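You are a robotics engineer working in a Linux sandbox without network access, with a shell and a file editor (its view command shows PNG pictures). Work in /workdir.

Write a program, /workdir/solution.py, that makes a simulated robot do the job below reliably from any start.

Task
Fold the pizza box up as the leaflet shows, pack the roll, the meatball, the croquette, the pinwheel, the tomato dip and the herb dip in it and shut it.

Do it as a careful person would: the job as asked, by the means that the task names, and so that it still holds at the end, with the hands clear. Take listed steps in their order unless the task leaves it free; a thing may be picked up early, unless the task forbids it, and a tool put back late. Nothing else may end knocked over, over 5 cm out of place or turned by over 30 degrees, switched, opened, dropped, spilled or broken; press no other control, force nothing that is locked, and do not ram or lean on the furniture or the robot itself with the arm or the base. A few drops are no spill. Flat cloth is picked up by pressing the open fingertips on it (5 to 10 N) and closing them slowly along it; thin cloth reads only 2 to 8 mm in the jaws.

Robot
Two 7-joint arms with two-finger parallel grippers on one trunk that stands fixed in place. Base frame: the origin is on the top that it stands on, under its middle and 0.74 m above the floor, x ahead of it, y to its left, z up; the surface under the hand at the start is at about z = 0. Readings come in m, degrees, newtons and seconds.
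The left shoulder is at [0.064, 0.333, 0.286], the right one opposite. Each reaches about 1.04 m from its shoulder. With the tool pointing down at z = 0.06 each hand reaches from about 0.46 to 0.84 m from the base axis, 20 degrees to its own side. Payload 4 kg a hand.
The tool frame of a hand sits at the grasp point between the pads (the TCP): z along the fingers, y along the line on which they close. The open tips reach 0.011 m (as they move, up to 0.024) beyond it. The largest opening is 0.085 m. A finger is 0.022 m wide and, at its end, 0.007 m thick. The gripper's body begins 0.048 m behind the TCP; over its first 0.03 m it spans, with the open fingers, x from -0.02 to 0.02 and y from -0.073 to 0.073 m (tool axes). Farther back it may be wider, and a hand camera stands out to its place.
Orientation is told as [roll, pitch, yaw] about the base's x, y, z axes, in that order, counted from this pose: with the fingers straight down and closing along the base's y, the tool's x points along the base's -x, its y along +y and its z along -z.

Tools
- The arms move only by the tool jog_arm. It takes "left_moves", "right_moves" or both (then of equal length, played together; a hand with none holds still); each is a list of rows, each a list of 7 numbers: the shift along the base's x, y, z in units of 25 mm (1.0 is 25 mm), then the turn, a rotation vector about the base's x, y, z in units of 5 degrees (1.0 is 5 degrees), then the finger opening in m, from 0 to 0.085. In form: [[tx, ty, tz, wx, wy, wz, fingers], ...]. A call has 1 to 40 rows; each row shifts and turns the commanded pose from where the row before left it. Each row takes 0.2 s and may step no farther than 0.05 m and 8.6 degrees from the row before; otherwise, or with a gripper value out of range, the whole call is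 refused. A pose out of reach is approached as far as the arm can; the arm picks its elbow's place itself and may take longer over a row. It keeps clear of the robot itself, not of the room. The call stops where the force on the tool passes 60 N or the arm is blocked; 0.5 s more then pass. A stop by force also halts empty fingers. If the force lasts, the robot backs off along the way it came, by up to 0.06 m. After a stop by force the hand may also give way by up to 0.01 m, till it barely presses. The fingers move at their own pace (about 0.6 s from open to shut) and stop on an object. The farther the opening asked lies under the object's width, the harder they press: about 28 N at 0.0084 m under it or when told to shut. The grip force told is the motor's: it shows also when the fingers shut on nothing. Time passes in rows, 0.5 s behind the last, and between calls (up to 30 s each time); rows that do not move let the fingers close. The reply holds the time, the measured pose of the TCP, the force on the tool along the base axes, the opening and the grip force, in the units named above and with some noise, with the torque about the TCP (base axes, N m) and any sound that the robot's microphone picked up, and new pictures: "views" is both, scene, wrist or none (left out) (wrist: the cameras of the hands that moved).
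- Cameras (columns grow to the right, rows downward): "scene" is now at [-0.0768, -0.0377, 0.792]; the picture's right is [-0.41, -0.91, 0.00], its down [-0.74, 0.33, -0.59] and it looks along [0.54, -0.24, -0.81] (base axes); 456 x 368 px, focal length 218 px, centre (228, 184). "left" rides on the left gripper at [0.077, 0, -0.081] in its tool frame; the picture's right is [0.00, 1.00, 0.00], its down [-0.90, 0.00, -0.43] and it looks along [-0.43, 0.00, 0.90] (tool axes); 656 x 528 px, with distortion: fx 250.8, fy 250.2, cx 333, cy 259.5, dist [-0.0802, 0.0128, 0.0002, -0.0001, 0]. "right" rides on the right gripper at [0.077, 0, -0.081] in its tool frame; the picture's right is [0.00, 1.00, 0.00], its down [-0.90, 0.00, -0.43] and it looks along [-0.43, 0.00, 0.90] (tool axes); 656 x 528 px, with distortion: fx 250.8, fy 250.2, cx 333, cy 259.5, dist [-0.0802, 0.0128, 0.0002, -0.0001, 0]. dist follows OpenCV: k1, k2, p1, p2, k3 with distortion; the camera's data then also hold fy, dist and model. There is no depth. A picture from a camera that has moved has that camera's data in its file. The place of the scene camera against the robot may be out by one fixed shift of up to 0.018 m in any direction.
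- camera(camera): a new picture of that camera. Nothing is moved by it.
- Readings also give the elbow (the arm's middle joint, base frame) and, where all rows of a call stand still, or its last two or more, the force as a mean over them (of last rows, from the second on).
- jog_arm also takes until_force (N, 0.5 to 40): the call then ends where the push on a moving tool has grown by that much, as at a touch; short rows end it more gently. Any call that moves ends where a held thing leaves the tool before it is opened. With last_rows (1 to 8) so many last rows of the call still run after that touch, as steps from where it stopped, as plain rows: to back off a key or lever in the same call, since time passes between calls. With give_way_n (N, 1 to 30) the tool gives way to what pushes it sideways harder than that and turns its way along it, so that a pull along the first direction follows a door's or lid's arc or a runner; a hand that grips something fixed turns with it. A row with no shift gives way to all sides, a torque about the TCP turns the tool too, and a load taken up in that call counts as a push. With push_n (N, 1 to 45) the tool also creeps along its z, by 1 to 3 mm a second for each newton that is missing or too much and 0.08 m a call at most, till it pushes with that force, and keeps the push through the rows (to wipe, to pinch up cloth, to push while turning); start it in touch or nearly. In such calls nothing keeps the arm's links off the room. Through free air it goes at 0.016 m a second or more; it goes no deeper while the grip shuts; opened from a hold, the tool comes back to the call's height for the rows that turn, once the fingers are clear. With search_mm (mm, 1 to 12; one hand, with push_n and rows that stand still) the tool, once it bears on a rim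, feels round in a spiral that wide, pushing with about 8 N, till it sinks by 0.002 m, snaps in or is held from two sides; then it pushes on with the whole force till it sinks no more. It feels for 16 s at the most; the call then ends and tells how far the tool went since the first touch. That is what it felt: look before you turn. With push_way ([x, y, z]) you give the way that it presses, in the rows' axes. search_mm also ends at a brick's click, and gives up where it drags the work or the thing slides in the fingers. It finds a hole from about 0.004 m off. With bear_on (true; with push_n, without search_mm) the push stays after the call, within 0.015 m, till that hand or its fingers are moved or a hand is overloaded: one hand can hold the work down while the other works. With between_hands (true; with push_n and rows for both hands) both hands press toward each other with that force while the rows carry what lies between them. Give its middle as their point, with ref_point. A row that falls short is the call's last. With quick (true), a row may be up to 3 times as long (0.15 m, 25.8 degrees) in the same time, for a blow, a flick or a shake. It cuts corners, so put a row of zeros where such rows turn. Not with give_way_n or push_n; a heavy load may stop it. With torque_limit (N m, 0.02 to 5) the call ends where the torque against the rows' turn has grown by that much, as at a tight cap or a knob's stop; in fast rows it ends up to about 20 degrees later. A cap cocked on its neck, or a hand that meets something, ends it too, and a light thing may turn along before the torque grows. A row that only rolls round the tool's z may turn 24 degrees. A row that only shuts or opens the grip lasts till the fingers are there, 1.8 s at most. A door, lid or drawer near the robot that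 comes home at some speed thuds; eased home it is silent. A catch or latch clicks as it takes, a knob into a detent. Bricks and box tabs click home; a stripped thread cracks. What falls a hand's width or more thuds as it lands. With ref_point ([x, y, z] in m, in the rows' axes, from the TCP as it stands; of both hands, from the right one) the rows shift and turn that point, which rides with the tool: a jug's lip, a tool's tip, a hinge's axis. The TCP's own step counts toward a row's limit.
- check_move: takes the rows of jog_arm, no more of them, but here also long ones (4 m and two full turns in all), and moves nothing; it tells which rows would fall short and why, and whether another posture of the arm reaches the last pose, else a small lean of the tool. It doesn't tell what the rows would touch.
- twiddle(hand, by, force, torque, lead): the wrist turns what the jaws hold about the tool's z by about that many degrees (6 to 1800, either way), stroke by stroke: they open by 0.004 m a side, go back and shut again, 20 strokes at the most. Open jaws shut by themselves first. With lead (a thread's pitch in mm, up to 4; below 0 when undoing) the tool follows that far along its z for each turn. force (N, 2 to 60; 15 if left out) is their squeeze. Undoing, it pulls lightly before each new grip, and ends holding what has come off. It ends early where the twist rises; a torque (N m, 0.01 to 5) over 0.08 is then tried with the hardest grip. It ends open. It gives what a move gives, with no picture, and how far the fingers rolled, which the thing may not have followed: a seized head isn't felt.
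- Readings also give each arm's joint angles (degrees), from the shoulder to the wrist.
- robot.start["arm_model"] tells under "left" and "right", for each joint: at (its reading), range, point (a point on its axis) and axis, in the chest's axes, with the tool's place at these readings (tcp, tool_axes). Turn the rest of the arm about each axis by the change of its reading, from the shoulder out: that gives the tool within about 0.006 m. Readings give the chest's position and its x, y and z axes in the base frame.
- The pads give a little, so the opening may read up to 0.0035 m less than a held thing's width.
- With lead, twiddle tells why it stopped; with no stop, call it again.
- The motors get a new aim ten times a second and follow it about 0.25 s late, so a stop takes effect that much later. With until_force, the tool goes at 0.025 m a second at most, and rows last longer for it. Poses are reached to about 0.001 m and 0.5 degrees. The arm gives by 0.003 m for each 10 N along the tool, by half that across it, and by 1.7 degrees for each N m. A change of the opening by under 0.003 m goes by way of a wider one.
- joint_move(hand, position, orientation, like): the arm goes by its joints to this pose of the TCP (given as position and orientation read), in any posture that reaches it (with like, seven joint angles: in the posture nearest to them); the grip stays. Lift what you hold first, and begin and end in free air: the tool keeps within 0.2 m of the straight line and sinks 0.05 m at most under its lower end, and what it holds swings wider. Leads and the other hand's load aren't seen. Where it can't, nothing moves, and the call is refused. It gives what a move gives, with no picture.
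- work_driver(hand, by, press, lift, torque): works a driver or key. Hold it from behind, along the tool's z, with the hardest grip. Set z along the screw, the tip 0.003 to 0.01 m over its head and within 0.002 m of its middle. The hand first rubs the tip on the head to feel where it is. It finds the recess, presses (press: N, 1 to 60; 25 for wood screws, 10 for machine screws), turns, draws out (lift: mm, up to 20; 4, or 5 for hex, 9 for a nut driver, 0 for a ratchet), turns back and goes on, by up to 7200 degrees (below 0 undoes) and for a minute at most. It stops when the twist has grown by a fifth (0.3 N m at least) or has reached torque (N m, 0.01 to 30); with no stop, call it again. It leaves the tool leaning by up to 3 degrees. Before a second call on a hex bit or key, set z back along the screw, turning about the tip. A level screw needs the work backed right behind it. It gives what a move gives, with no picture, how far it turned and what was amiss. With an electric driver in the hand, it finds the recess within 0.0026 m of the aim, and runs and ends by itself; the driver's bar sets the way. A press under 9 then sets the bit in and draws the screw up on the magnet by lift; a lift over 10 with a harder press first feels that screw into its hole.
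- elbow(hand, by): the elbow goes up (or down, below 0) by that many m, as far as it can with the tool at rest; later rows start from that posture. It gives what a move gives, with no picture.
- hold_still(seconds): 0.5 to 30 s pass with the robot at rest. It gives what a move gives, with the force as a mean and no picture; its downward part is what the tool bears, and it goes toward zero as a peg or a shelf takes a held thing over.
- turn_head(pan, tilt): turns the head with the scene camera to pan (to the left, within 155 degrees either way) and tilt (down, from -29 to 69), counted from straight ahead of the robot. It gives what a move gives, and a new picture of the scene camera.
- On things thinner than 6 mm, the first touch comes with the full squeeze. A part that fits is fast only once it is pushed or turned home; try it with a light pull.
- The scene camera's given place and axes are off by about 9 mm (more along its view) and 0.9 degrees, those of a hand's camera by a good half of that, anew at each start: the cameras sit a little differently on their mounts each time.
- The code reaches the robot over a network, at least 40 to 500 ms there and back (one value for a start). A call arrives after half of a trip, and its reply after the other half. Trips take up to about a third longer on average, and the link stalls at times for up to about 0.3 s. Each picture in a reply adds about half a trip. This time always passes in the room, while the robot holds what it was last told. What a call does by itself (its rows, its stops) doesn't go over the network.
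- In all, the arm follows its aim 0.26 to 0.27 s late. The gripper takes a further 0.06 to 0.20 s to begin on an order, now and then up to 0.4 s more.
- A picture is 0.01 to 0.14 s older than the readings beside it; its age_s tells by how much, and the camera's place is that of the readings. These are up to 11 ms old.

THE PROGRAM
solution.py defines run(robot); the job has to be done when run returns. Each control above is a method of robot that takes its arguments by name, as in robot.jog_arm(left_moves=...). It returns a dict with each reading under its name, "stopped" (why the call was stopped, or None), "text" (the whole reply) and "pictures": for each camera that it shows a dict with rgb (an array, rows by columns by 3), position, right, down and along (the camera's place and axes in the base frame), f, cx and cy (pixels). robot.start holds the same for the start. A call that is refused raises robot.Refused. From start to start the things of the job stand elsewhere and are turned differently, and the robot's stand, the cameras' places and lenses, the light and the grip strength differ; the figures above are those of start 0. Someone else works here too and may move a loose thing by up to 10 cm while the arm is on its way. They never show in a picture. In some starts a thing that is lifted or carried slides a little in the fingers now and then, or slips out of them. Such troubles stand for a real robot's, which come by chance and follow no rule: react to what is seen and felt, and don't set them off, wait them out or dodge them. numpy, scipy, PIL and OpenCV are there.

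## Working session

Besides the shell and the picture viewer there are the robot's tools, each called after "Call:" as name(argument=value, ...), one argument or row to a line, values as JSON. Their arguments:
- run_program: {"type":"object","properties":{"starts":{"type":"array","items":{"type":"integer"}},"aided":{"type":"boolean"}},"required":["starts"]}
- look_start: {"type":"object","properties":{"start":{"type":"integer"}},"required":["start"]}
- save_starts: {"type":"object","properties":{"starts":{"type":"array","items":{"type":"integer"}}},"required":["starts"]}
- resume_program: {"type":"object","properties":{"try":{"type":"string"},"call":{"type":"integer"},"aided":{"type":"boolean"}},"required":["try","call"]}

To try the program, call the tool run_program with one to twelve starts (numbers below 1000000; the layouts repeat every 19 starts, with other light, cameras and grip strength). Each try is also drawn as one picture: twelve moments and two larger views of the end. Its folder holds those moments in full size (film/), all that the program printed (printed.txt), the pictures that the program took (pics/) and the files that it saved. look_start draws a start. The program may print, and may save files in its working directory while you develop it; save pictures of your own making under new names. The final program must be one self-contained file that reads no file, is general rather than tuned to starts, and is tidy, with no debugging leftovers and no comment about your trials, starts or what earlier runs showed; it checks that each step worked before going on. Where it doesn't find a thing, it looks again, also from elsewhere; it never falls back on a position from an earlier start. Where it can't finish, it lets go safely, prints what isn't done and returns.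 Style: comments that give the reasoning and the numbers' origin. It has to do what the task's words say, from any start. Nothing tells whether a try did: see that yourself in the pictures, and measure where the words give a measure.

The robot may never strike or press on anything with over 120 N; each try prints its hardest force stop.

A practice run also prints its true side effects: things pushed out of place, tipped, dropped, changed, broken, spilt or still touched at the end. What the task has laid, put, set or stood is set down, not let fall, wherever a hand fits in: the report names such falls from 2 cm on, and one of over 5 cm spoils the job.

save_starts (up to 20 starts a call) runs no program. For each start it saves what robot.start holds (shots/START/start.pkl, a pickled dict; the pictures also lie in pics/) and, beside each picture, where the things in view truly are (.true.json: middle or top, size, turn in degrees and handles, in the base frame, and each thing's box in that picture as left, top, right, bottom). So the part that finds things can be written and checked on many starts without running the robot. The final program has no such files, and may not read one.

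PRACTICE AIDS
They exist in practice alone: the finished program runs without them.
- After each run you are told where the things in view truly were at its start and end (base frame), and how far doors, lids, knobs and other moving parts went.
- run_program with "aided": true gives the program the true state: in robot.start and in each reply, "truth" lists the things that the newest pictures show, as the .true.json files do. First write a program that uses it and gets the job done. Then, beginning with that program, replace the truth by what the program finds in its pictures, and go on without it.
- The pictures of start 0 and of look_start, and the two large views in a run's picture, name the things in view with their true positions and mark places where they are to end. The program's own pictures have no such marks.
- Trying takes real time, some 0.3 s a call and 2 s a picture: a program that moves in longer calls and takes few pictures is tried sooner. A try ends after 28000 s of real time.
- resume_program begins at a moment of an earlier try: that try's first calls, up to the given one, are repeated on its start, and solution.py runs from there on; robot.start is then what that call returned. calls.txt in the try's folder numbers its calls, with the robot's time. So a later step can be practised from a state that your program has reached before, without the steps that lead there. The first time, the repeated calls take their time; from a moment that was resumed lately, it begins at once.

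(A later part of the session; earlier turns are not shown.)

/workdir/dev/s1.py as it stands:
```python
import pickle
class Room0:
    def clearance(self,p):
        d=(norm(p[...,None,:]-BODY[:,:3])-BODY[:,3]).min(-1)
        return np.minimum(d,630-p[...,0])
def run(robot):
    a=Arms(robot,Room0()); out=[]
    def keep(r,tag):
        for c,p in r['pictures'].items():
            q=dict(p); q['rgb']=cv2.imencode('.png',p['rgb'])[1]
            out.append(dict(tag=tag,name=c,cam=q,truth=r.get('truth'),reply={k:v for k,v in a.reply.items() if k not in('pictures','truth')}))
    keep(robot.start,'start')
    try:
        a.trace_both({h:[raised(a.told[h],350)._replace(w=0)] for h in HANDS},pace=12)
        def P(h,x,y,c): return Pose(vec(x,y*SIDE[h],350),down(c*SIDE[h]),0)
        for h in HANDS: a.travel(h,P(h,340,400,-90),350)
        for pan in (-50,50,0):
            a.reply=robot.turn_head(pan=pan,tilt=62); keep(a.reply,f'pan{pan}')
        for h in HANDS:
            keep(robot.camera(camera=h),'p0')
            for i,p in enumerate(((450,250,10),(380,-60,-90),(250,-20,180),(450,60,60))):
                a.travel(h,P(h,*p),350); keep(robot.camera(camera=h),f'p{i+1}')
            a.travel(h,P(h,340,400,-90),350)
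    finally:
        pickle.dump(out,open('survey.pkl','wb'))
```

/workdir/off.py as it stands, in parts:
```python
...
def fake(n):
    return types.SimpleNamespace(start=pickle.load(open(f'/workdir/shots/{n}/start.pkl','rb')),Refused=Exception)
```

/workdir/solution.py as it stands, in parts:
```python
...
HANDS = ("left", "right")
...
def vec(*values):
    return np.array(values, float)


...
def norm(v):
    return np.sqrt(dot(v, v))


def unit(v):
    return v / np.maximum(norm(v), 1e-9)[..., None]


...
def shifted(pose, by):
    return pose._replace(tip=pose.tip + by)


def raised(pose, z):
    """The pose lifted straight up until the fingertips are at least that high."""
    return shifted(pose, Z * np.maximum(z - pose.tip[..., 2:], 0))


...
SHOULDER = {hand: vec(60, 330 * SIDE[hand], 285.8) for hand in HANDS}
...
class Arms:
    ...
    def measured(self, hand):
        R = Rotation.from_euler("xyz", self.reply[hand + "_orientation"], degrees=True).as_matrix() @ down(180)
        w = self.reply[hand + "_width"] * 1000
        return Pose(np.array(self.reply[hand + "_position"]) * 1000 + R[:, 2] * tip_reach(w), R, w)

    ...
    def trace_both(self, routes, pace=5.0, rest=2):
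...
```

Call:
run_program(
  starts=[0,1,2,3,4,5,6,7,8,9],
  aided=true,
)

```text
start 0: the program ran to its end; ended at 107 s after 26 calls; force stops 0; side effects: none; picture: runs/051_start0/film.png
truly, at the start (base frame, m): pizza box middle [0.235, -0.25, 0.002], turned 81.0 degrees; roll middle [0.266, -0.54, 0.019], turned 39.0 degrees; pizza box inside top [0.233, -0.25, 0.003], turned 81.0 degrees; meatball middle [0.216, -0.488, 0.019], turned 39.0 degrees; croquette middle [0.208, -0.596, 0.017], turned 39.0 degrees; pinwheel middle [0.158, -0.544, 0.014], turned 39.0 degrees; tomato dip middle [0.379, -0.023, 0.015], turned 41.0 degrees; herb dip middle [0.228, -0.03, 0.015], turned -113.0 degrees; baking tray middle [0.212, -0.542, 0.006], turned 134.0 degrees; pizza box right front ear middle [0.35, -0.15, 0.002], turned to 0.0 degrees (shut 90.0, open 0.0); pizza box right side middle [0.253, -0.135, 0.002], turned to 0.0 degrees (shut 90.0, open 0.0); pizza box leaflet middle [-0.082, -0.623, 0.133], turned 100.0 degrees; pin wheel middle [0.3, 0.11, 0.006], turned -79.0 degrees; pizza box front wall middle [0.33, -0.265, 0.002], turned to -0.0 degrees (shut 90.0, open 0.0); pizza box wall top middle [0.354, -0.269, 0.002], turned to -0.0 degrees (shut 90.0, open 0.0); pizza box inner wall middle [0.376, -0.272, 0.002], turned to 0.0 degrees (shut 90.0, open 0.0)
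truly, at the end (base frame, m): pizza box middle [0.235, -0.25, 0.002], turned 81.0 degrees; roll middle [0.266, -0.54, 0.019], turned 39.0 degrees; pizza box inside top [0.233, -0.25, 0.003], turned 81.0 degrees; meatball middle [0.216, -0.488, 0.019], turned 39.0 degrees; croquette middle [0.208, -0.596, 0.017], turned 39.0 degrees; pinwheel middle [0.158, -0.544, 0.014], turned 39.0 degrees; tomato dip middle [0.379, -0.023, 0.015], turned 41.0 degrees; herb dip middle [0.228, -0.03, 0.015], turned -113.0 degrees; docker frame middle [0.2, 0.426, 0.103], turned 90.0 degrees; pizza box left front ear middle [0.314, -0.38, 0.002], turned to 0.0 degrees (shut 90.0, open 0.0); wheel spacer middle [0.325, 0.29, 0.005], turned -90.0 degrees; pizza box left side middle [0.217, -0.366, 0.002], turned to 0.0 degrees (shut 90.0, open 0.0); pizza box wall top middle [0.354, -0.269, 0.002], turned to -0.0 degrees (shut 90.0, open 0.0); pizza box inner wall middle [0.376, -0.272, 0.002], turned to 0.0 degrees (shut 90.0, open 0.0); pizza box front wall middle [0.33, -0.265, 0.002], turned to -0.0 degrees (shut 90.0, open 0.0); baking tray middle [0.212, -0.542, 0.006], turned 134.0 degrees
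truly, parts that move: pizza box right front ear turns from 90 (shut) to 0 (open) degrees: 0 at the start, 0 to 0 on the way, 0 at the end; pizza box right side turns from 90 (shut) to 0 (open) degrees: 0 at the start, 0 to 0 on the way, 0 at the end; pizza box front wall turns from 90 (shut) to 0 (open) degrees: -0 at the start, -0 to -0 on the way, -0 at the end; pizza box wall top turns from 90 (shut) to 0 (open) degrees: -0 at the start, -0 to -0 on the way, -0 at the end; pizza box inner wall turns from 90 (shut) to 0 (open) degrees: 0 at the start, 0 to 0 on the way, 0 at the end; pizza box left front ear turns from 90 (shut) to 0 (open) degrees: 0 at the start, 0 to 0 on the way, 0 at the end; pizza box left side turns from 90 (shut) to 0 (open) degrees: 0 at the start, 0 to 0 on the way, 0 at the end; pizza box right back ear turns from 90 (shut) to 0 (open) degrees: 0 at the start, 0 to 0 on the way, 0 at the end

start 1: the program crashed; ended at 3 s after 1 calls; force stops 0; side effects: none; picture: runs/051_start1/film.png
truly, at the start (base frame, m): pizza box middle [0.264, -0.312, 0.002], turned 75.0 degrees; roll middle [0.336, -0.582, 0.019], turned 101.0 degrees; pizza box inside top [0.263, -0.312, 0.003], turned 75.0 degrees; meatball middle [0.267, -0.601, 0.019], turned 101.0 degrees; croquette middle [0.358, -0.658, 0.017], turned 101.0 degrees; pinwheel middle [0.289, -0.678, 0.014], turned 101.0 degrees; tomato dip middle [0.368, -0.029, 0.015], turned 97.0 degrees; herb dip middle [0.261, -0.094, 0.015], turned -43.0 degrees; baking tray middle [0.312, -0.63, 0.006], turned -164.0 degrees; pizza box right front ear middle [0.389, -0.225, 0.002], turned to 0.0 degrees (shut 90.0, open 0.0); pizza box right side middle [0.294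, -0.2, 0.002], turned to 0.0 degrees (shut 90.0, open 0.0); pizza box left front ear middle [0.329, -0.45, 0.002], turned to 0.0 degrees (shut 90.0, open 0.0); pin wheel middle [0.3, 0.11, 0.006], turned -79.0 degrees; pizza box inner wall middle [0.403, -0.349, 0.002], turned to 0.0 degrees (shut 90.0, open 0.0); pizza box wall top middle [0.38, -0.343, 0.002], turned to -0.0 degrees (shut 90.0, open 0.0); pizza box front wall middle [0.358, -0.337, 0.002], turned to -0.0 degrees (shut 90.0, open 0.0)
truly, at the end (base frame, m): pizza box middle [0.264, -0.312, 0.002], turned 75.0 degrees; roll middle [0.336, -0.582, 0.019], turned 101.0 degrees; pizza box inside top [0.263, -0.312, 0.003], turned 75.0 degrees; meatball middle [0.267, -0.601, 0.019], turned 101.0 degrees; croquette middle [0.358, -0.658, 0.017], turned 101.0 degrees; pinwheel middle [0.289, -0.678, 0.014], turned 101.0 degrees; tomato dip middle [0.368, -0.029, 0.015], turned 97.0 degrees; herb dip middle [0.261, -0.094, 0.015], turned -43.0 degrees; baking tray middle [0.312, -0.63, 0.006], turned -164.0 degrees; pizza box right front ear middle [0.389, -0.225, 0.002], turned to 0.0 degrees (shut 90.0, open 0.0); pizza box left front ear middle [0.329, -0.45, 0.002], turned to 0.0 degrees (shut 90.0, open 0.0)
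truly, parts that move: pizza box right front ear turns from 90 (shut) to 0 (open) degrees: 0 at the start, 0 to 0 on the way, 0 at the end; pizza box right side turns from 90 (shut) to 0 (open) degrees: 0 at the start, 0 to 0 on the way, 0 at the end; pizza box left front ear turns from 90 (shut) to 0 (open) degrees: 0 at the start, 0 to 0 on the way, 0 at the end; pizza box inner wall turns from 90 (shut) to 0 (open) degrees: 0 at the start, 0 to 0 on the way, 0 at the end; pizza box wall top turns from 90 (shut) to 0 (open) degrees: -0 at the start, -0 to -0 on the way, -0 at the end; pizza box front wall turns from 90 (shut) to 0 (open) degrees: -0 at the start, -0 to -0 on the way, -0 at the end
Traceback (most recent call last):
  File "solution.py", line 382, in run
    a.trace_both({h:[raised(a.told[h],350)._replace(w=0)] for h in HANDS},pace=12)
    ~~~~~~~~~~~~^^^^^^^^^^^^^^^^^^^^^^^^^^^^^^^^^^^^^^^^^^^^^^^^^^^^^^^^^^^^^^^^^^
  File "solution.py", line 310, in trace_both
    self.play({hand: path[1:] + path[-1:] * rest for hand, path in paths.items()})
    ~~~~~~~~~^^^^^^^^^^^^^^^^^^^^^^^^^^^^^^^^^^^^^^^^^^^^^^^^^^^^^^^^^^^^^^^^^^^^^
  File "solution.py", line 287, in play
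    raise Failed("a move was stopped: %s" % stopped)
<run_path>.Failed: a move was stopped: a pose was out of reach

start 2: the program ran to its end; ended at 110 s after 26 calls; force stops 0; side effects: none; picture: runs/051_start2/film.png
truly, at the start (base frame, m): pizza box middle [0.213, -0.285, 0.002], turned 90.0 degrees; roll middle [0.28, -0.537, 0.019], turned 58.0 degrees; pizza box inside top [0.212, -0.285, 0.003], turned 90.0 degrees; meatball middle [0.216, -0.504, 0.019], turned 58.0 degrees; croquette middle [0.243, -0.608, 0.017], turned 58.0 degrees; pinwheel middle [0.179, -0.575, 0.014], turned 58.0 degrees; tomato dip middle [0.261, 0.013, 0.015], turned 116.0 degrees; herb dip middle [0.225, -0.075, 0.015], turned -49.0 degrees; pin wheel middle [0.3, 0.11, 0.006], turned -79.0 degrees; pizza box right front ear middle [0.312, -0.168, 0.002], turned to 0.0 degrees (shut 90.0, open 0.0); pin wheel middle [0.21, 0.11, 0.006], turned -57.0 degrees; pin wheel middle [0.3, 0.2, 0.006], turned -90.0 degrees; pizza box right side middle [0.213, -0.168, 0.002], turned to 0.0 degrees (shut 90.0, open 0.0); pizza box leaflet middle [-0.082, -0.653, 0.133], turned 90.0 degrees; baking tray middle [0.229, -0.556, 0.006], turned 153.0 degrees; pin wheel middle [0.21, 0.2, 0.006], turned -68.0 degrees
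truly, at the end (base frame, m): pizza box middle [0.213, -0.285, 0.002], turned 90.0 degrees; roll middle [0.28, -0.537, 0.019], turned 58.0 degrees; pizza box inside top [0.212, -0.285, 0.003], turned 90.0 degrees; meatball middle [0.216, -0.504, 0.019], turned 58.0 degrees; croquette middle [0.243, -0.608, 0.017], turned 58.0 degrees; pinwheel middle [0.179, -0.575, 0.014], turned 58.0 degrees; tomato dip middle [0.261, 0.013, 0.015], turned 116.0 degrees; herb dip middle [0.225, -0.075, 0.015], turned -49.0 degrees; docker frame middle [0.2, 0.426, 0.103], turned 90.0 degrees; pizza box left front ear middle [0.312, -0.401, 0.002], turned to 0.0 degrees (shut 90.0, open 0.0); wheel spacer middle [0.325, 0.29, 0.005], turned -90.0 degrees; pizza box wall top middle [0.334, -0.285, 0.002], turned to -0.0 degrees (shut 90.0, open 0.0); pizza box inner wall middle [0.357, -0.285, 0.002], turned to 0.0 degrees (shut 90.0, open 0.0); pizza box front wall middle [0.31, -0.285, 0.002], turned to -0.0 degrees (shut 90.0, open 0.0); pizza box left side middle [0.214, -0.401, 0.002], turned to 0.0 degrees (shut 90.0, open 0.0); baking tray middle [0.229, -0.556, 0.006], turned 153.0 degrees
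truly, parts that move: pizza box right front ear turns from 90 (shut) to 0 (open) degrees: 0 at the start, 0 to 0 on the way, 0 at the end; pizza box right side turns from 90 (shut) to 0 (open) degrees: 0 at the start, 0 to 0 on the way, 0 at the end; pizza box left front ear turns from 90 (shut) to 0 (open) degrees: 0 at the start, 0 to 0 on the way, 0 at the end; pizza box wall top turns from 90 (shut) to 0 (open) degrees: -0 at the start, -0 to -0 on the way, -0 at the end; pizza box inner wall turns from 90 (shut) to 0 (open) degrees: 0 at the start, 0 to 0 on the way, 0 at the end; pizza box front wall turns from 90 (shut) to 0 (open) degrees: -0 at the start, -0 to -0 on the way, -0 at the end; pizza box left side turns from 90 (shut) to 0 (open) degrees: 0 at the start, 0 to 0 on the way, 0 at the end

start 3: the program ran to its end; ended at 100 s after 26 calls; force stops 0; side effects: none; picture: runs/051_start3/film.png
truly, at the start (base frame, m): pizza box middle [0.247, -0.353, 0.002], turned 76.0 degrees; roll middle [0.279, -0.558, 0.019], turned 66.0 degrees; pizza box inside top [0.245, -0.353, 0.003], turned 76.0 degrees; meatball middle [0.211, -0.535, 0.019], turned 66.0 degrees; croquette middle [0.253, -0.634, 0.017], turned 66.0 degrees; pinwheel middle [0.185, -0.61, 0.014], turned 66.0 degrees; tomato dip middle [0.343, -0.105, 0.015], turned 113.0 degrees; herb dip middle [0.139, -0.047, 0.015], turned -104.0 degrees; pizza box leaflet middle [-0.035, -0.736, 0.133], turned 74.0 degrees; baking tray middle [0.232, -0.584, 0.006], turned 161.0 degrees; pizza box left side middle [0.219, -0.466, 0.002], turned to 0.0 degrees (shut 90.0, open 0.0); pizza box left back ear middle [0.126, -0.443, 0.002], turned to 0.0 degrees (shut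 90.0, open 0.0); pizza box left front ear middle [0.314, -0.49, 0.002], turned to 0.0 degrees (shut 90.0, open 0.0); pin wheel middle [0.3, 0.06, 0.006], turned -79.0 degrees; pizza box left lid wing middle [0.036, -0.411, 0.002], turned to 0.0 degrees (shut 90.0, open 0.0); pin wheel middle [0.3, 0.15, 0.006], turned -90.0 degrees
truly, at the end (base frame, m): pizza box middle [0.247, -0.353, 0.002], turned 76.0 degrees; roll middle [0.279, -0.558, 0.019], turned 66.0 degrees; pizza box inside top [0.245, -0.353, 0.003], turned 76.0 degrees; meatball middle [0.211, -0.535, 0.019], turned 66.0 degrees; croquette middle [0.253, -0.634, 0.017], turned 66.0 degrees; pinwheel middle [0.185, -0.61, 0.014], turned 66.0 degrees; tomato dip middle [0.343, -0.105, 0.015], turned 113.0 degrees; herb dip middle [0.139, -0.047, 0.015], turned -104.0 degrees; docker frame middle [0.2, 0.376, 0.103], turned 90.0 degrees; pizza box front wall middle [0.341, -0.376, 0.002], turned to -0.0 degrees (shut 90.0, open 0.0); pizza box wall top middle [0.364, -0.382, 0.002], turned to -0.0 degrees (shut 90.0, open 0.0); pizza box inner wall middle [0.386, -0.388, 0.002], turned to 0.0 degrees (shut 90.0, open 0.0); pizza box left front ear middle [0.314, -0.49, 0.002], turned to 0.0 degrees (shut 90.0, open 0.0); pizza box left side middle [0.219, -0.466, 0.002], turned to 0.0 degrees (shut 90.0, open 0.0); pizza box right front ear middle [0.37, -0.264, 0.002], turned to 0.0 degrees (shut 90.0, open 0.0); wheel spacer middle [0.325, 0.24, 0.005], turned -90.0 degrees
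truly, parts that move: pizza box left side turns from 90 (shut) to 0 (open) degrees: 0 at the start, 0 to 0 on the way, 0 at the end; pizza box left back ear turns from 90 (shut) to 0 (open) degrees: 0 at the start, 0 to 0 on the way, 0 at the end; pizza box left front ear turns from 90 (shut) to 0 (open) degrees: 0 at the start, 0 to 0 on the way, 0 at the end; pizza box left lid wing turns from 90 (shut) to 0 (open) degrees: 0 at the start, 0 to 0 on the way, 0 at the end; pizza box front wall turns from 90 (shut) to 0 (open) degrees: -0 at the start, -0 to -0 on the way, -0 at the end; pizza box wall top turns from 90 (shut) to 0 (open) degrees: -0 at the start, -0 to -0 on the way, -0 at the end; pizza box inner wall turns from 90 (shut) to 0 (open) degrees: 0 at the start, 0 to 0 on the way, 0 at the end; pizza box right front ear turns from 90 (shut) to 0 (open) degrees: 0 at the start, 0 to 0 on the way, 0 at the end

start 4: the program ran to its end; ended at 100 s after 26 calls; force stops 0; side effects: none; picture: runs/051_start4/film.png
truly, at the start (base frame, m): pizza box middle [0.223, 0.418, 0.002], turned 75.0 degrees; roll middle [0.143, 0.697, 0.019], turned 161.0 degrees; pizza box inside top [0.221, 0.419, 0.003], turned 75.0 degrees; meatball middle [0.126, 0.627, 0.019], turned 161.0 degrees; croquette middle [0.221, 0.677, 0.017], turned 161.0 degrees; pinwheel middle [0.203, 0.607, 0.014], turned 161.0 degrees; tomato dip middle [0.025, 0.167, 0.015], turned 137.0 degrees; herb dip middle [0.288, 0.133, 0.015], turned 169.0 degrees; pin wheel middle [0.28, -0.01, 0.006], turned 145.0 degrees; pin wheel middle [0.28, -0.1, 0.006], turned 134.0 degrees; pin wheel middle [0.19, -0.01, 0.006], turned 123.0 degrees; baking tray middle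 [0.173, 0.652, 0.006], turned -104.0 degrees; pin wheel middle [0.19, -0.1, 0.006], turned 112.0 degrees; dough docker leaflet middle [0.499, -0.26, 0.133], turned -90.0 degrees; pizza box right lid wing middle [0.066, 0.571, 0.002], turned to 0.0 degrees (shut 90.0, open 0.0); pizza box right back ear middle [0.16, 0.556, 0.002], turned to 0.0 degrees (shut 90.0, open 0.0)
truly, at the end (base frame, m): pizza box middle [0.223, 0.418, 0.002], turned 75.0 degrees; pizza box inside top [0.221, 0.419, 0.003], turned 75.0 degrees; croquette middle [0.221, 0.677, 0.017], turned 161.0 degrees; pinwheel middle [0.203, 0.607, 0.014], turned 161.0 degrees; tomato dip middle [0.025, 0.167, 0.015], turned 137.0 degrees; herb dip middle [0.288, 0.133, 0.015], turned 169.0 degrees; docker frame middle [0.2, -0.326, 0.103], turned -90.0 degrees; dough docker leaflet middle [0.499, -0.26, 0.133], turned -90.0 degrees; pizza box wall top middle [0.339, 0.387, 0.002], turned to -0.0 degrees (shut 90.0, open 0.0); pizza box front wall middle [0.316, 0.393, 0.002], turned to -0.0 degrees (shut 90.0, open 0.0); pizza box inner wall middle [0.361, 0.381, 0.002], turned to 0.0 degrees (shut 90.0, open 0.0); pizza box right front ear middle [0.348, 0.505, 0.002], turned to 0.0 degrees (shut 90.0, open 0.0); pizza box left front ear middle [0.287, 0.28, 0.002], turned to 0.0 degrees (shut 90.0, open 0.0); pizza box right side middle [0.253, 0.531, 0.002], turned to 0.0 degrees (shut 90.0, open 0.0); pizza box left side middle [0.192, 0.306, 0.002], turned to 0.0 degrees (shut 90.0, open 0.0); pizza box back wall middle [0.129, 0.444, 0.002], turned to -0.0 degrees (shut 90.0, open 0.0)
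truly, parts that move: pizza box right lid wing turns from 90 (shut) to 0 (open) degrees: 0 at the start, 0 to 0 on the way, 0 at the end; pizza box right back ear turns from 90 (shut) to 0 (open) degrees: 0 at the start, 0 to 0 on the way, 0 at the end; pizza box wall top turns from 90 (shut) to 0 (open) degrees: -0 at the start, -0 to -0 on the way, -0 at the end; pizza box front wall turns from 90 (shut) to 0 (open) degrees: -0 at the start, -0 to -0 on the way, -0 at the end; pizza box inner wall turns from 90 (shut) to 0 (open) degrees: 0 at the start, 0 to 0 on the way, 0 at the end; pizza box right front ear turns from 90 (shut) to 0 (open) degrees: 0 at the start, 0 to 0 on the way, 0 at the end; pizza box left front ear turns from 90 (shut) to 0 (open) degrees: 0 at the start, 0 to 0 on the way, 0 at the end; pizza box right side turns from 90 (shut) to 0 (open) degrees: 0 at the start, 0 to 0 on the way, 0 at the end

start 5: the program ran to its end; ended at 100 s after 26 calls; force stops 0; side effects: none; picture: runs/051_start5/film.png
truly, at the start (base frame, m): pizza box middle [0.297, -0.373, 0.002], turned 78.0 degrees; roll middle [0.331, -0.676, 0.019], turned -38.0 degrees; pizza box inside top [0.295, -0.373, 0.003], turned 78.0 degrees; meatball middle [0.37, -0.615, 0.019], turned -38.0 degrees; croquette middle [0.264, -0.632, 0.017], turned -38.0 degrees; pinwheel middle [0.303, -0.572, 0.014], turned -38.0 degrees; tomato dip middle [0.349, -0.169, 0.015], turned 135.0 degrees; herb dip middle [0.191, -0.171, 0.015], turned -123.0 degrees; pin wheel middle [0.3, 0.11, 0.006], turned -79.0 degrees; pizza box leaflet middle [-0.003, -0.683, 0.133], turned 80.0 degrees; pin wheel middle [0.21, 0.11, 0.006], turned -57.0 degrees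; pin wheel middle [0.3, 0.2, 0.006], turned -90.0 degrees; pizza box right side middle [0.32, -0.259, 0.002], turned to 0.0 degrees (shut 90.0, open 0.0); pizza box right front ear middle [0.417, -0.279, 0.002], turned to 0.0 degrees (shut 90.0, open 0.0); pizza box right back ear middle [0.226, -0.24, 0.002], turned to 0.0 degrees (shut 90.0, open 0.0); baking tray middle [0.317, -0.624, 0.006], turned 57.0 degrees
truly, at the end (base frame, m): pizza box middle [0.297, -0.373, 0.002], turned 78.0 degrees; roll middle [0.331, -0.676, 0.019], turned -38.0 degrees; pizza box inside top [0.295, -0.373, 0.003], turned 78.0 degrees; meatball middle [0.37, -0.615, 0.019], turned -38.0 degrees; croquette middle [0.264, -0.632, 0.017], turned -38.0 degrees; pinwheel middle [0.303, -0.572, 0.014], turned -38.0 degrees; tomato dip middle [0.349, -0.169, 0.015], turned 135.0 degrees; herb dip middle [0.191, -0.171, 0.015], turned -123.0 degrees; docker frame middle [0.2, 0.426, 0.103], turned 90.0 degrees; pizza box front wall middle [0.392, -0.393, 0.002], turned to -0.0 degrees (shut 90.0, open 0.0); pizza box wall top middle [0.415, -0.397, 0.002], turned to -0.0 degrees (shut 90.0, open 0.0); pizza box inner wall middle [0.437, -0.402, 0.002], turned to -0.0 degrees (shut 90.0, open 0.0); wheel spacer middle [0.325, 0.29, 0.005], turned -90.0 degrees; pizza box left side middle [0.274, -0.488, 0.002], turned to 0.0 degrees (shut 90.0, open 0.0); pizza box left front ear middle [0.37, -0.507, 0.002], turned to 0.0 degrees (shut 90.0, open 0.0); pizza box right side middle [0.32, -0.259, 0.002], turned to 0.0 degrees (shut 90.0, open 0.0)
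truly, parts that move: pizza box right side turns from 90 (shut) to 0 (open) degrees: 0 at the start, 0 to 0 on the way, 0 at the end; pizza box right front ear turns from 90 (shut) to 0 (open) degrees: 0 at the start, 0 to 0 on the way, 0 at the end; pizza box right back ear turns from 90 (shut) to 0 (open) degrees: 0 at the start, 0 to 0 on the way, 0 at the end; pizza box left back ear turns from 90 (shut) to 0 (open) degrees: 0 at the start, 0 to 0 on the way, 0 at the end; pizza box left side turns from 90 (shut) to 0 (open) degrees: 0 at the start, 0 to 0 on the way, 0 at the end; pizza box left lid wing turns from 90 (shut) to 0 (open) degrees: 0 at the start, 0 to 0 on the way, 0 at the end; pizza box front wall turns from 90 (shut) to 0 (open) degrees: -0 at the start, -0 to -0 on the way, -0 at the end; pizza box wall top turns from 90 (shut) to 0 (open) degrees: -0 at the start, -0 to -0 on the way, -0 at the end

start 6: the program ran to its end; ended at 111 s after 26 calls; force stops 0; side effects: none; picture: runs/051_start6/film.png
truly, at the start (base frame, m): pizza box middle [0.22, -0.276, 0.002], turned 76.0 degrees; roll middle [0.165, -0.533, 0.019], turned 124.0 degrees; pizza box inside top [0.218, -0.276, 0.003], turned 76.0 degrees; meatball middle [0.11, -0.578, 0.019], turned 124.0 degrees; croquette middle [0.216, -0.595, 0.017], turned 124.0 degrees; pinwheel middle [0.16, -0.64, 0.014], turned 124.0 degrees; tomato dip middle [0.365, -0.117, 0.015], turned 67.0 degrees; herb dip middle [0.15, -0.023, 0.015], turned -91.0 degrees; pizza box leaflet middle [-0.08, -0.638, 0.133], turned 96.0 degrees; baking tray middle [0.163, -0.587, 0.006], turned -141.0 degrees; pizza box right front ear middle [0.343, -0.188, 0.002], turned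 to 0.0 degrees (shut 90.0, open 0.0); pin wheel middle [0.3, 0.11, 0.006], turned -79.0 degrees; pizza box right side middle [0.248, -0.163, 0.002], turned to 0.0 degrees (shut 90.0, open 0.0); pizza box inner wall middle [0.358, -0.312, 0.002], turned to 0.0 degrees (shut 90.0, open 0.0); pizza box wall top middle [0.336, -0.306, 0.002], turned to -0.0 degrees (shut 90.0, open 0.0); pizza box front wall middle [0.313, -0.3, 0.002], turned to -0.0 degrees (shut 90.0, open 0.0)
truly, at the end (base frame, m): pizza box middle [0.22, -0.276, 0.002], turned 76.0 degrees; roll middle [0.165, -0.533, 0.019], turned 124.0 degrees; pizza box inside top [0.218, -0.276, 0.003], turned 76.0 degrees; meatball middle [0.11, -0.578, 0.019], turned 124.0 degrees; croquette middle [0.216, -0.595, 0.017], turned 124.0 degrees; pinwheel middle [0.16, -0.64, 0.014], turned 124.0 degrees; tomato dip middle [0.365, -0.117, 0.015], turned 67.0 degrees; herb dip middle [0.15, -0.023, 0.015], turned -91.0 degrees; docker frame middle [0.2, 0.426, 0.103], turned 90.0 degrees; pizza box left front ear middle [0.286, -0.413, 0.002], turned to 0.0 degrees (shut 90.0, open 0.0); pizza box inner wall middle [0.358, -0.312, 0.002], turned to 0.0 degrees (shut 90.0, open 0.0); pizza box wall top middle [0.336, -0.306, 0.002], turned to -0.0 degrees (shut 90.0, open 0.0); wheel spacer middle [0.325, 0.29, 0.005], turned -90.0 degrees; pizza box front wall middle [0.313, -0.3, 0.002], turned to -0.0 degrees (shut 90.0, open 0.0); pizza box left side middle [0.191, -0.389, 0.002], turned to 0.0 degrees (shut 90.0, open 0.0); pin wheel middle [0.3, 0.2, 0.006], turned -90.0 degrees
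truly, parts that move: pizza box right front ear turns from 90 (shut) to 0 (open) degrees: 0 at the start, 0 to 0 on the way, 0 at the end; pizza box right side turns from 90 (shut) to 0 (open) degrees: 0 at the start, 0 to 0 on the way, 0 at the end; pizza box inner wall turns from 90 (shut) to 0 (open) degrees: 0 at the start, 0 to 0 on the way, 0 at the end; pizza box wall top turns from 90 (shut) to 0 (open) degrees: -0 at the start, -0 to -0 on the way, -0 at the end; pizza box front wall turns from 90 (shut) to 0 (open) degrees: -0 at the start, -0 to -0 on the way, -0 at the end; pizza box left front ear turns from 90 (shut) to 0 (open) degrees: 0 at the start, 0 to 0 on the way, 0 at the end; pizza box left side turns from 90 (shut) to 0 (open) degrees: 0 at the start, 0 to 0 on the way, 0 at the end; pizza box right back ear turns from 90 (shut) to 0 (open) degrees: 0 at the start, 0 to 0 on the way, 0 at the end

start 7: the program ran to its end; ended at 108 s after 26 calls; force stops 0; side effects: none; picture: runs/051_start7/film.png
truly, at the start (base frame, m): pizza box middle [0.232, 0.353, 0.002], turned -94.0 degrees; roll middle [0.184, 0.697, 0.019], turned 27.0 degrees; pizza box inside top [0.234, 0.353, 0.003], turned -94.0 degrees; meatball middle [0.146, 0.758, 0.019], turned 27.0 degrees; croquette middle [0.116, 0.655, 0.017], turned 27.0 degrees; pinwheel middle [0.078, 0.716, 0.014], turned 27.0 degrees; tomato dip middle [0.112, 0.14, 0.015], turned -15.0 degrees; herb dip middle [0.254, 0.128, 0.015], turned 18.0 degrees; pizza box left lid wing middle [0.43, 0.446, 0.002], turned to 0.0 degrees (shut 90.0, open 0.0); pizza box left back ear middle [0.336, 0.462, 0.002], turned to 0.0 degrees (shut 90.0, open 0.0); pizza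 box lid middle [0.42, 0.339, 0.002], turned to 0.0 degrees (shut 90.0, open 0.0); pin wheel middle [0.28, -0.01, 0.006], turned 145.0 degrees; pizza box back wall middle [0.328, 0.346, 0.002], turned to -0.0 degrees (shut 90.0, open 0.0); pizza box left side middle [0.241, 0.469, 0.002], turned to 0.0 degrees (shut 90.0, open 0.0); pizza box lid flap middle [0.507, 0.333, 0.002], turned to 0.0 degrees (shut 90.0, open 0.0); pizza box right back ear middle [0.319, 0.23, 0.002], turned to 0.0 degrees (shut 90.0, open 0.0)
truly, at the end (base frame, m): pizza box middle [0.232, 0.353, 0.002], turned -94.0 degrees; pizza box inside top [0.234, 0.353, 0.003], turned -94.0 degrees; pinwheel middle [0.078, 0.716, 0.014], turned 27.0 degrees; tomato dip middle [0.112, 0.14, 0.015], turned -15.0 degrees; herb dip middle [0.254, 0.128, 0.015], turned 18.0 degrees; docker frame middle [0.2, -0.326, 0.103], turned -90.0 degrees; dough docker leaflet middle [0.499, -0.26, 0.133], turned -90.0 degrees; pizza box back wall middle [0.328, 0.346, 0.002], turned to -0.0 degrees (shut 90.0, open 0.0); pizza box left back ear middle [0.336, 0.462, 0.002], turned to 0.0 degrees (shut 90.0, open 0.0); pizza box lid middle [0.42, 0.339, 0.002], turned to 0.0 degrees (shut 90.0, open 0.0); pizza box left lid wing middle [0.43, 0.446, 0.002], turned to 0.0 degrees (shut 90.0, open 0.0); pizza box left side middle [0.241, 0.469, 0.002], turned to 0.0 degrees (shut 90.0, open 0.0); pizza box right back ear middle [0.319, 0.23, 0.002], turned to 0.0 degrees (shut 90.0, open 0.0); pizza box lid flap middle [0.507, 0.333, 0.002], turned to 0.0 degrees (shut 90.0, open 0.0); pizza box right lid wing middle [0.414, 0.232, 0.002], turned to 0.0 degrees (shut 90.0, open 0.0); pizza box right side middle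 [0.223, 0.236, 0.002], turned to 0.0 degrees (shut 90.0, open 0.0)
truly, parts that move: pizza box left lid wing turns from 90 (shut) to 0 (open) degrees: 0 at the start, 0 to 0 on the way, 0 at the end; pizza box left back ear turns from 90 (shut) to 0 (open) degrees: 0 at the start, 0 to 0 on the way, 0 at the end; pizza box lid turns from 90 (shut) to 0 (open) degrees: 0 at the start, 0 to 0 on the way, 0 at the end; pizza box back wall turns from 90 (shut) to 0 (open) degrees: -0 at the start, -0 to -0 on the way, -0 at the end; pizza box left side turns from 90 (shut) to 0 (open) degrees: 0 at the start, 0 to 0 on the way, 0 at the end; pizza box lid flap turns from 90 (shut) to 0 (open) degrees: 0 at the start, 0 to 0 on the way, 0 at the end; pizza box right back ear turns from 90 (shut) to 0 (open) degrees: 0 at the start, 0 to 0 on the way, 0 at the end; pizza box right lid wing turns from 90 (shut) to 0 (open) degrees: 0 at the start, 0 to 0 on the way, 0 at the end

start 8: the program ran to its end; ended at 101 s after 26 calls; force stops 0; side effects: none; picture: runs/051_start8/film.png
truly, at the start (base frame, m): pizza box middle [0.193, 0.066, 0.002], turned 74.0 degrees; roll middle [0.234, -0.247, 0.019], turned -4.0 degrees; pizza box inside top [0.191, 0.066, 0.003], turned 74.0 degrees; meatball middle [0.232, -0.175, 0.019], turned -4.0 degrees; croquette middle [0.154, -0.248, 0.017], turned -4.0 degrees; pinwheel middle [0.152, -0.176, 0.014], turned -4.0 degrees; tomato dip middle [0.186, 0.311, 0.015], turned 104.0 degrees; herb dip middle [0.231, 0.407, 0.015], turned 86.0 degrees; pizza box right front ear middle [0.319, 0.152, 0.002], turned to 0.0 degrees (shut 90.0, open 0.0); pizza box inner wall middle [0.331, 0.027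, 0.002], turned to -0.0 degrees (shut 90.0, open 0.0); pizza box wall top middle [0.309, 0.034, 0.002], turned to -0.0 degrees (shut 90.0, open 0.0); pizza box left front ear middle [0.256, -0.073, 0.002], turned to 0.0 degrees (shut 90.0, open 0.0); pizza box right side middle [0.224, 0.178, 0.002], turned to 0.0 degrees (shut 90.0, open 0.0); pizza box front wall middle [0.286, 0.04, 0.002], turned to -0.0 degrees (shut 90.0, open 0.0); baking tray middle [0.193, -0.212, 0.006], turned 91.0 degrees; pizza box right back ear middle [0.132, 0.204, 0.002], turned to 0.0 degrees (shut 90.0, open 0.0)
truly, at the end (base frame, m): pizza box middle [0.193, 0.066, 0.002], turned 74.0 degrees; roll middle [0.234, -0.247, 0.019], turned -4.0 degrees; pizza box inside top [0.191, 0.066, 0.003], turned 74.0 degrees; meatball middle [0.232, -0.175, 0.019], turned -4.0 degrees; croquette middle [0.154, -0.248, 0.017], turned -4.0 degrees; pinwheel middle [0.152, -0.176, 0.014], turned -4.0 degrees; tomato dip middle [0.186, 0.311, 0.015], turned 104.0 degrees; herb dip middle [0.231, 0.407, 0.015], turned 86.0 degrees; pin wheel middle [0.2, 0.51, 0.006], turned -79.0 degrees; baking tray middle [0.193, -0.212, 0.006], turned 91.0 degrees; pin wheel middle [0.11, 0.51, 0.006], turned -57.0 degrees; pizza box right front ear middle [0.319, 0.152, 0.002], turned to 0.0 degrees (shut 90.0, open 0.0); pizza box right side middle [0.224, 0.178, 0.002], turned to 0.0 degrees (shut 90.0, open 0.0)
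truly, parts that move: pizza box right front ear turns from 90 (shut) to 0 (open) degrees: 0 at the start, 0 to 0 on the way, 0 at the end; pizza box inner wall turns from 90 (shut) to 0 (open) degrees: -0 at the start, -0 to -0 on the way, -0 at the end; pizza box wall top turns from 90 (shut) to 0 (open) degrees: -0 at the start, -0 to -0 on the way, -0 at the end; pizza box left front ear turns from 90 (shut) to 0 (open) degrees: 0 at the start, 0 to 0 on the way, 0 at the end; pizza box right side turns from 90 (shut) to 0 (open) degrees: 0 at the start, 0 to 0 on the way, 0 at the end; pizza box front wall turns from 90 (shut) to 0 (open) degrees: -0 at the start, -0 to -0 on the way, -0 at the end; pizza box right back ear turns from 90 (shut) to 0 (open) degrees: 0 at the start, 0 to 0 on the way, 0 at the end; pizza box left side turns from 90 (shut) to 0 (open) degrees: 0 at the start, 0 to 0 on the way, 0 at the end

start 9: the program ran to its end; ended at 103 s after 26 calls; force stops 0; side effects: none; picture: runs/051_start9/film.png
truly, at the start (base frame, m): pizza box middle [0.255, -0.318, 0.002], turned 62.0 degrees; roll middle [0.244, -0.571, 0.019], turned 54.0 degrees; pizza box inside top [0.254, -0.318, 0.003], turned 62.0 degrees; meatball middle [0.182, -0.534, 0.019], turned 54.0 degrees; croquette middle [0.204, -0.64, 0.017], turned 54.0 degrees; pinwheel middle [0.142, -0.603, 0.014], turned 54.0 degrees; tomato dip middle [0.289, -0.106, 0.015], turned -108.0 degrees; herb dip middle [0.277, -0.027, 0.015], turned -110.0 degrees; pizza box leaflet middle [-0.071, -0.641, 0.133], turned 98.0 degrees; pin wheel middle [0.3, 0.11, 0.006], turned -79.0 degrees; pizza box right side middle [0.311, -0.216, 0.002], turned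 to 0.0 degrees (shut 90.0, open 0.0); pizza box right back ear middle [0.226, -0.17, 0.002], turned to 0.0 degrees (shut 90.0, open 0.0); pin wheel middle [0.21, 0.11, 0.006], turned -57.0 degrees; baking tray middle [0.193, -0.587, 0.006], turned 149.0 degrees; pizza box right front ear middle [0.397, -0.262, 0.002], turned to 0.0 degrees (shut 90.0, open 0.0); pin wheel middle [0.3, 0.2, 0.006], turned -90.0 degrees
truly, at the end (base frame, m): pizza box middle [0.255, -0.318, 0.002], turned 62.0 degrees; roll middle [0.244, -0.571, 0.019], turned 54.0 degrees; pizza box inside top [0.254, -0.318, 0.003], turned 62.0 degrees; meatball middle [0.182, -0.534, 0.019], turned 54.0 degrees; croquette middle [0.204, -0.64, 0.017], turned 54.0 degrees; pinwheel middle [0.142, -0.603, 0.014], turned 54.0 degrees; tomato dip middle [0.289, -0.106, 0.015], turned -108.0 degrees; herb dip middle [0.277, -0.027, 0.015], turned -110.0 degrees; docker frame middle [0.2, 0.426, 0.103], turned 90.0 degrees; pizza box wall top middle [0.361, -0.375, 0.002], turned to -0.0 degrees (shut 90.0, open 0.0); pizza box front wall middle [0.34, -0.364, 0.002], turned to -0.0 degrees (shut 90.0, open 0.0); pizza box inner wall middle [0.381, -0.386, 0.002], turned to 0.0 degrees (shut 90.0, open 0.0); pizza box left front ear middle [0.286, -0.467, 0.002], turned to 0.0 degrees (shut 90.0, open 0.0); wheel spacer middle [0.325, 0.29, 0.005], turned -90.0 degrees; pizza box left side middle [0.2, -0.421, 0.002], turned to 0.0 degrees (shut 90.0, open 0.0); pizza box right front ear middle [0.397, -0.262, 0.002], turned to 0.0 degrees (shut 90.0, open 0.0)
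truly, parts that move: pizza box right side turns from 90 (shut) to 0 (open) degrees: 0 at the start, 0 to 0 on the way, 0 at the end; pizza box right back ear turns from 90 (shut) to 0 (open) degrees: 0 at the start, 0 to 0 on the way, 0 at the end; pizza box right front ear turns from 90 (shut) to 0 (open) degrees: 0 at the start, 0 to 0 on the way, 0 at the end; pizza box wall top turns from 90 (shut) to 0 (open) degrees: -0 at the start, -0 to -0 on the way, -0 at the end; pizza box front wall turns from 90 (shut) to 0 (open) degrees: -0 at the start, -0 to -0 on the way, -0 at the end; pizza box inner wall turns from 90 (shut) to 0 (open) degrees: 0 at the start, 0 to 0 on the way, 0 at the end; pizza box left front ear turns from 90 (shut) to 0 (open) degrees: 0 at the start, 0 to 0 on the way, 0 at the end; pizza box left side turns from 90 (shut) to 0 (open) degrees: 0 at the start, 0 to 0 on the way, 0 at the end
```

```bash
cd /workdir && python3 - <<'P'
s=open('dev/s1.py').read()
s=s.replace("a.trace_both({h:[raised(a.told[h],350)._replace(w=0)] for h in HANDS},pace=12)",
"""def up(h):
            p=raised(a.told[h],350)._replace(w=0); d=(p.tip-SHOULDER[h])*vec(1,1,0)
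            return shifted(p,-unit(d)*max(0,norm(d)-540))
        a.trace_both({h:[up(h)] for h in HANDS},pace=12)""")
open('dev/s1.py','w').write(s)
import pickle,numpy as np
for n in range(19):
    s=pickle.load(open(f'shots/{n}/start.pkl','rb'))
    print(n,*[np.round(np.array(s[h+'_position'])*1000).astype(int).tolist() for h in('left','right')],end=' | ')
P
cat src/*.py dev/s1.py > solution.py; ls -la --time-style=full-iso runs/051*/survey.pkl | cut -c24-
```

```text
0 [372, -53, 324] [206, -782, 239] | 1 [538, -74, 290] [431, -644, 338] | 2 [376, -8, 252] [169, -663, 336] | 3 [543, -6, 338] [167, -662, 319] | 4 [64, 802, 292] [376, 6, 292] | 5 [376, -20, 252] [167, -662, 337] | 6 [540, -61, 292] [65, -802, 260] | 7 [406, 478, 272] [370, 65, 289] | 8 [420, 187, 319] [507, -195, 246] | 9 [375, -30, 280] [64, -801, 258] | 10 [373, -49, 256] [169, -663, 336] | 11 [443, 124, 279] [459, -291, 323] | 12 [64, 803, 301] [370, 68, 322] | 13 [375, -27, 273] [65, -801, 238] | 14 [409, 504, 282] [376, 12, 251] | 15 [369, -72, 341] [410, -631, 296] | 16 [62, 676, 329] [370, 68, 314] | 17 [544, 0, 318] [209, -782, 268] | 18 [450, 97, 264] [453, -301, 272] | t 6057651 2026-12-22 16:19:23.807316569 +0000 runs/051_start0/survey.pkl
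t 1050638 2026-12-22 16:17:54.682917944 +0000 runs/051_start1/survey.pkl
t 5927627 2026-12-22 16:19:11.535785483 +0000 runs/051_start2/survey.pkl
t 6158894 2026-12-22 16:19:05.548985182 +0000 runs/051_start3/survey.pkl
t 6199907 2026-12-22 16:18:44.289822094 +0000 runs/051_start4/survey.pkl
t 6159515 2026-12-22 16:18:39.202918134 +0000 runs/051_start5/survey.pkl
t 6124885 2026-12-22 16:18:43.420299238 +0000 runs/051_start6/survey.pkl
t 6396098 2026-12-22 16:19:06.140682674 +0000 runs/051_start7/survey.pkl
t 5897599 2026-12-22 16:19:21.908510070 +0000 runs/051_start8/survey.pkl
t 6144024 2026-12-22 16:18:45.764899142 +0000 runs/051_start9/survey.pkl
```

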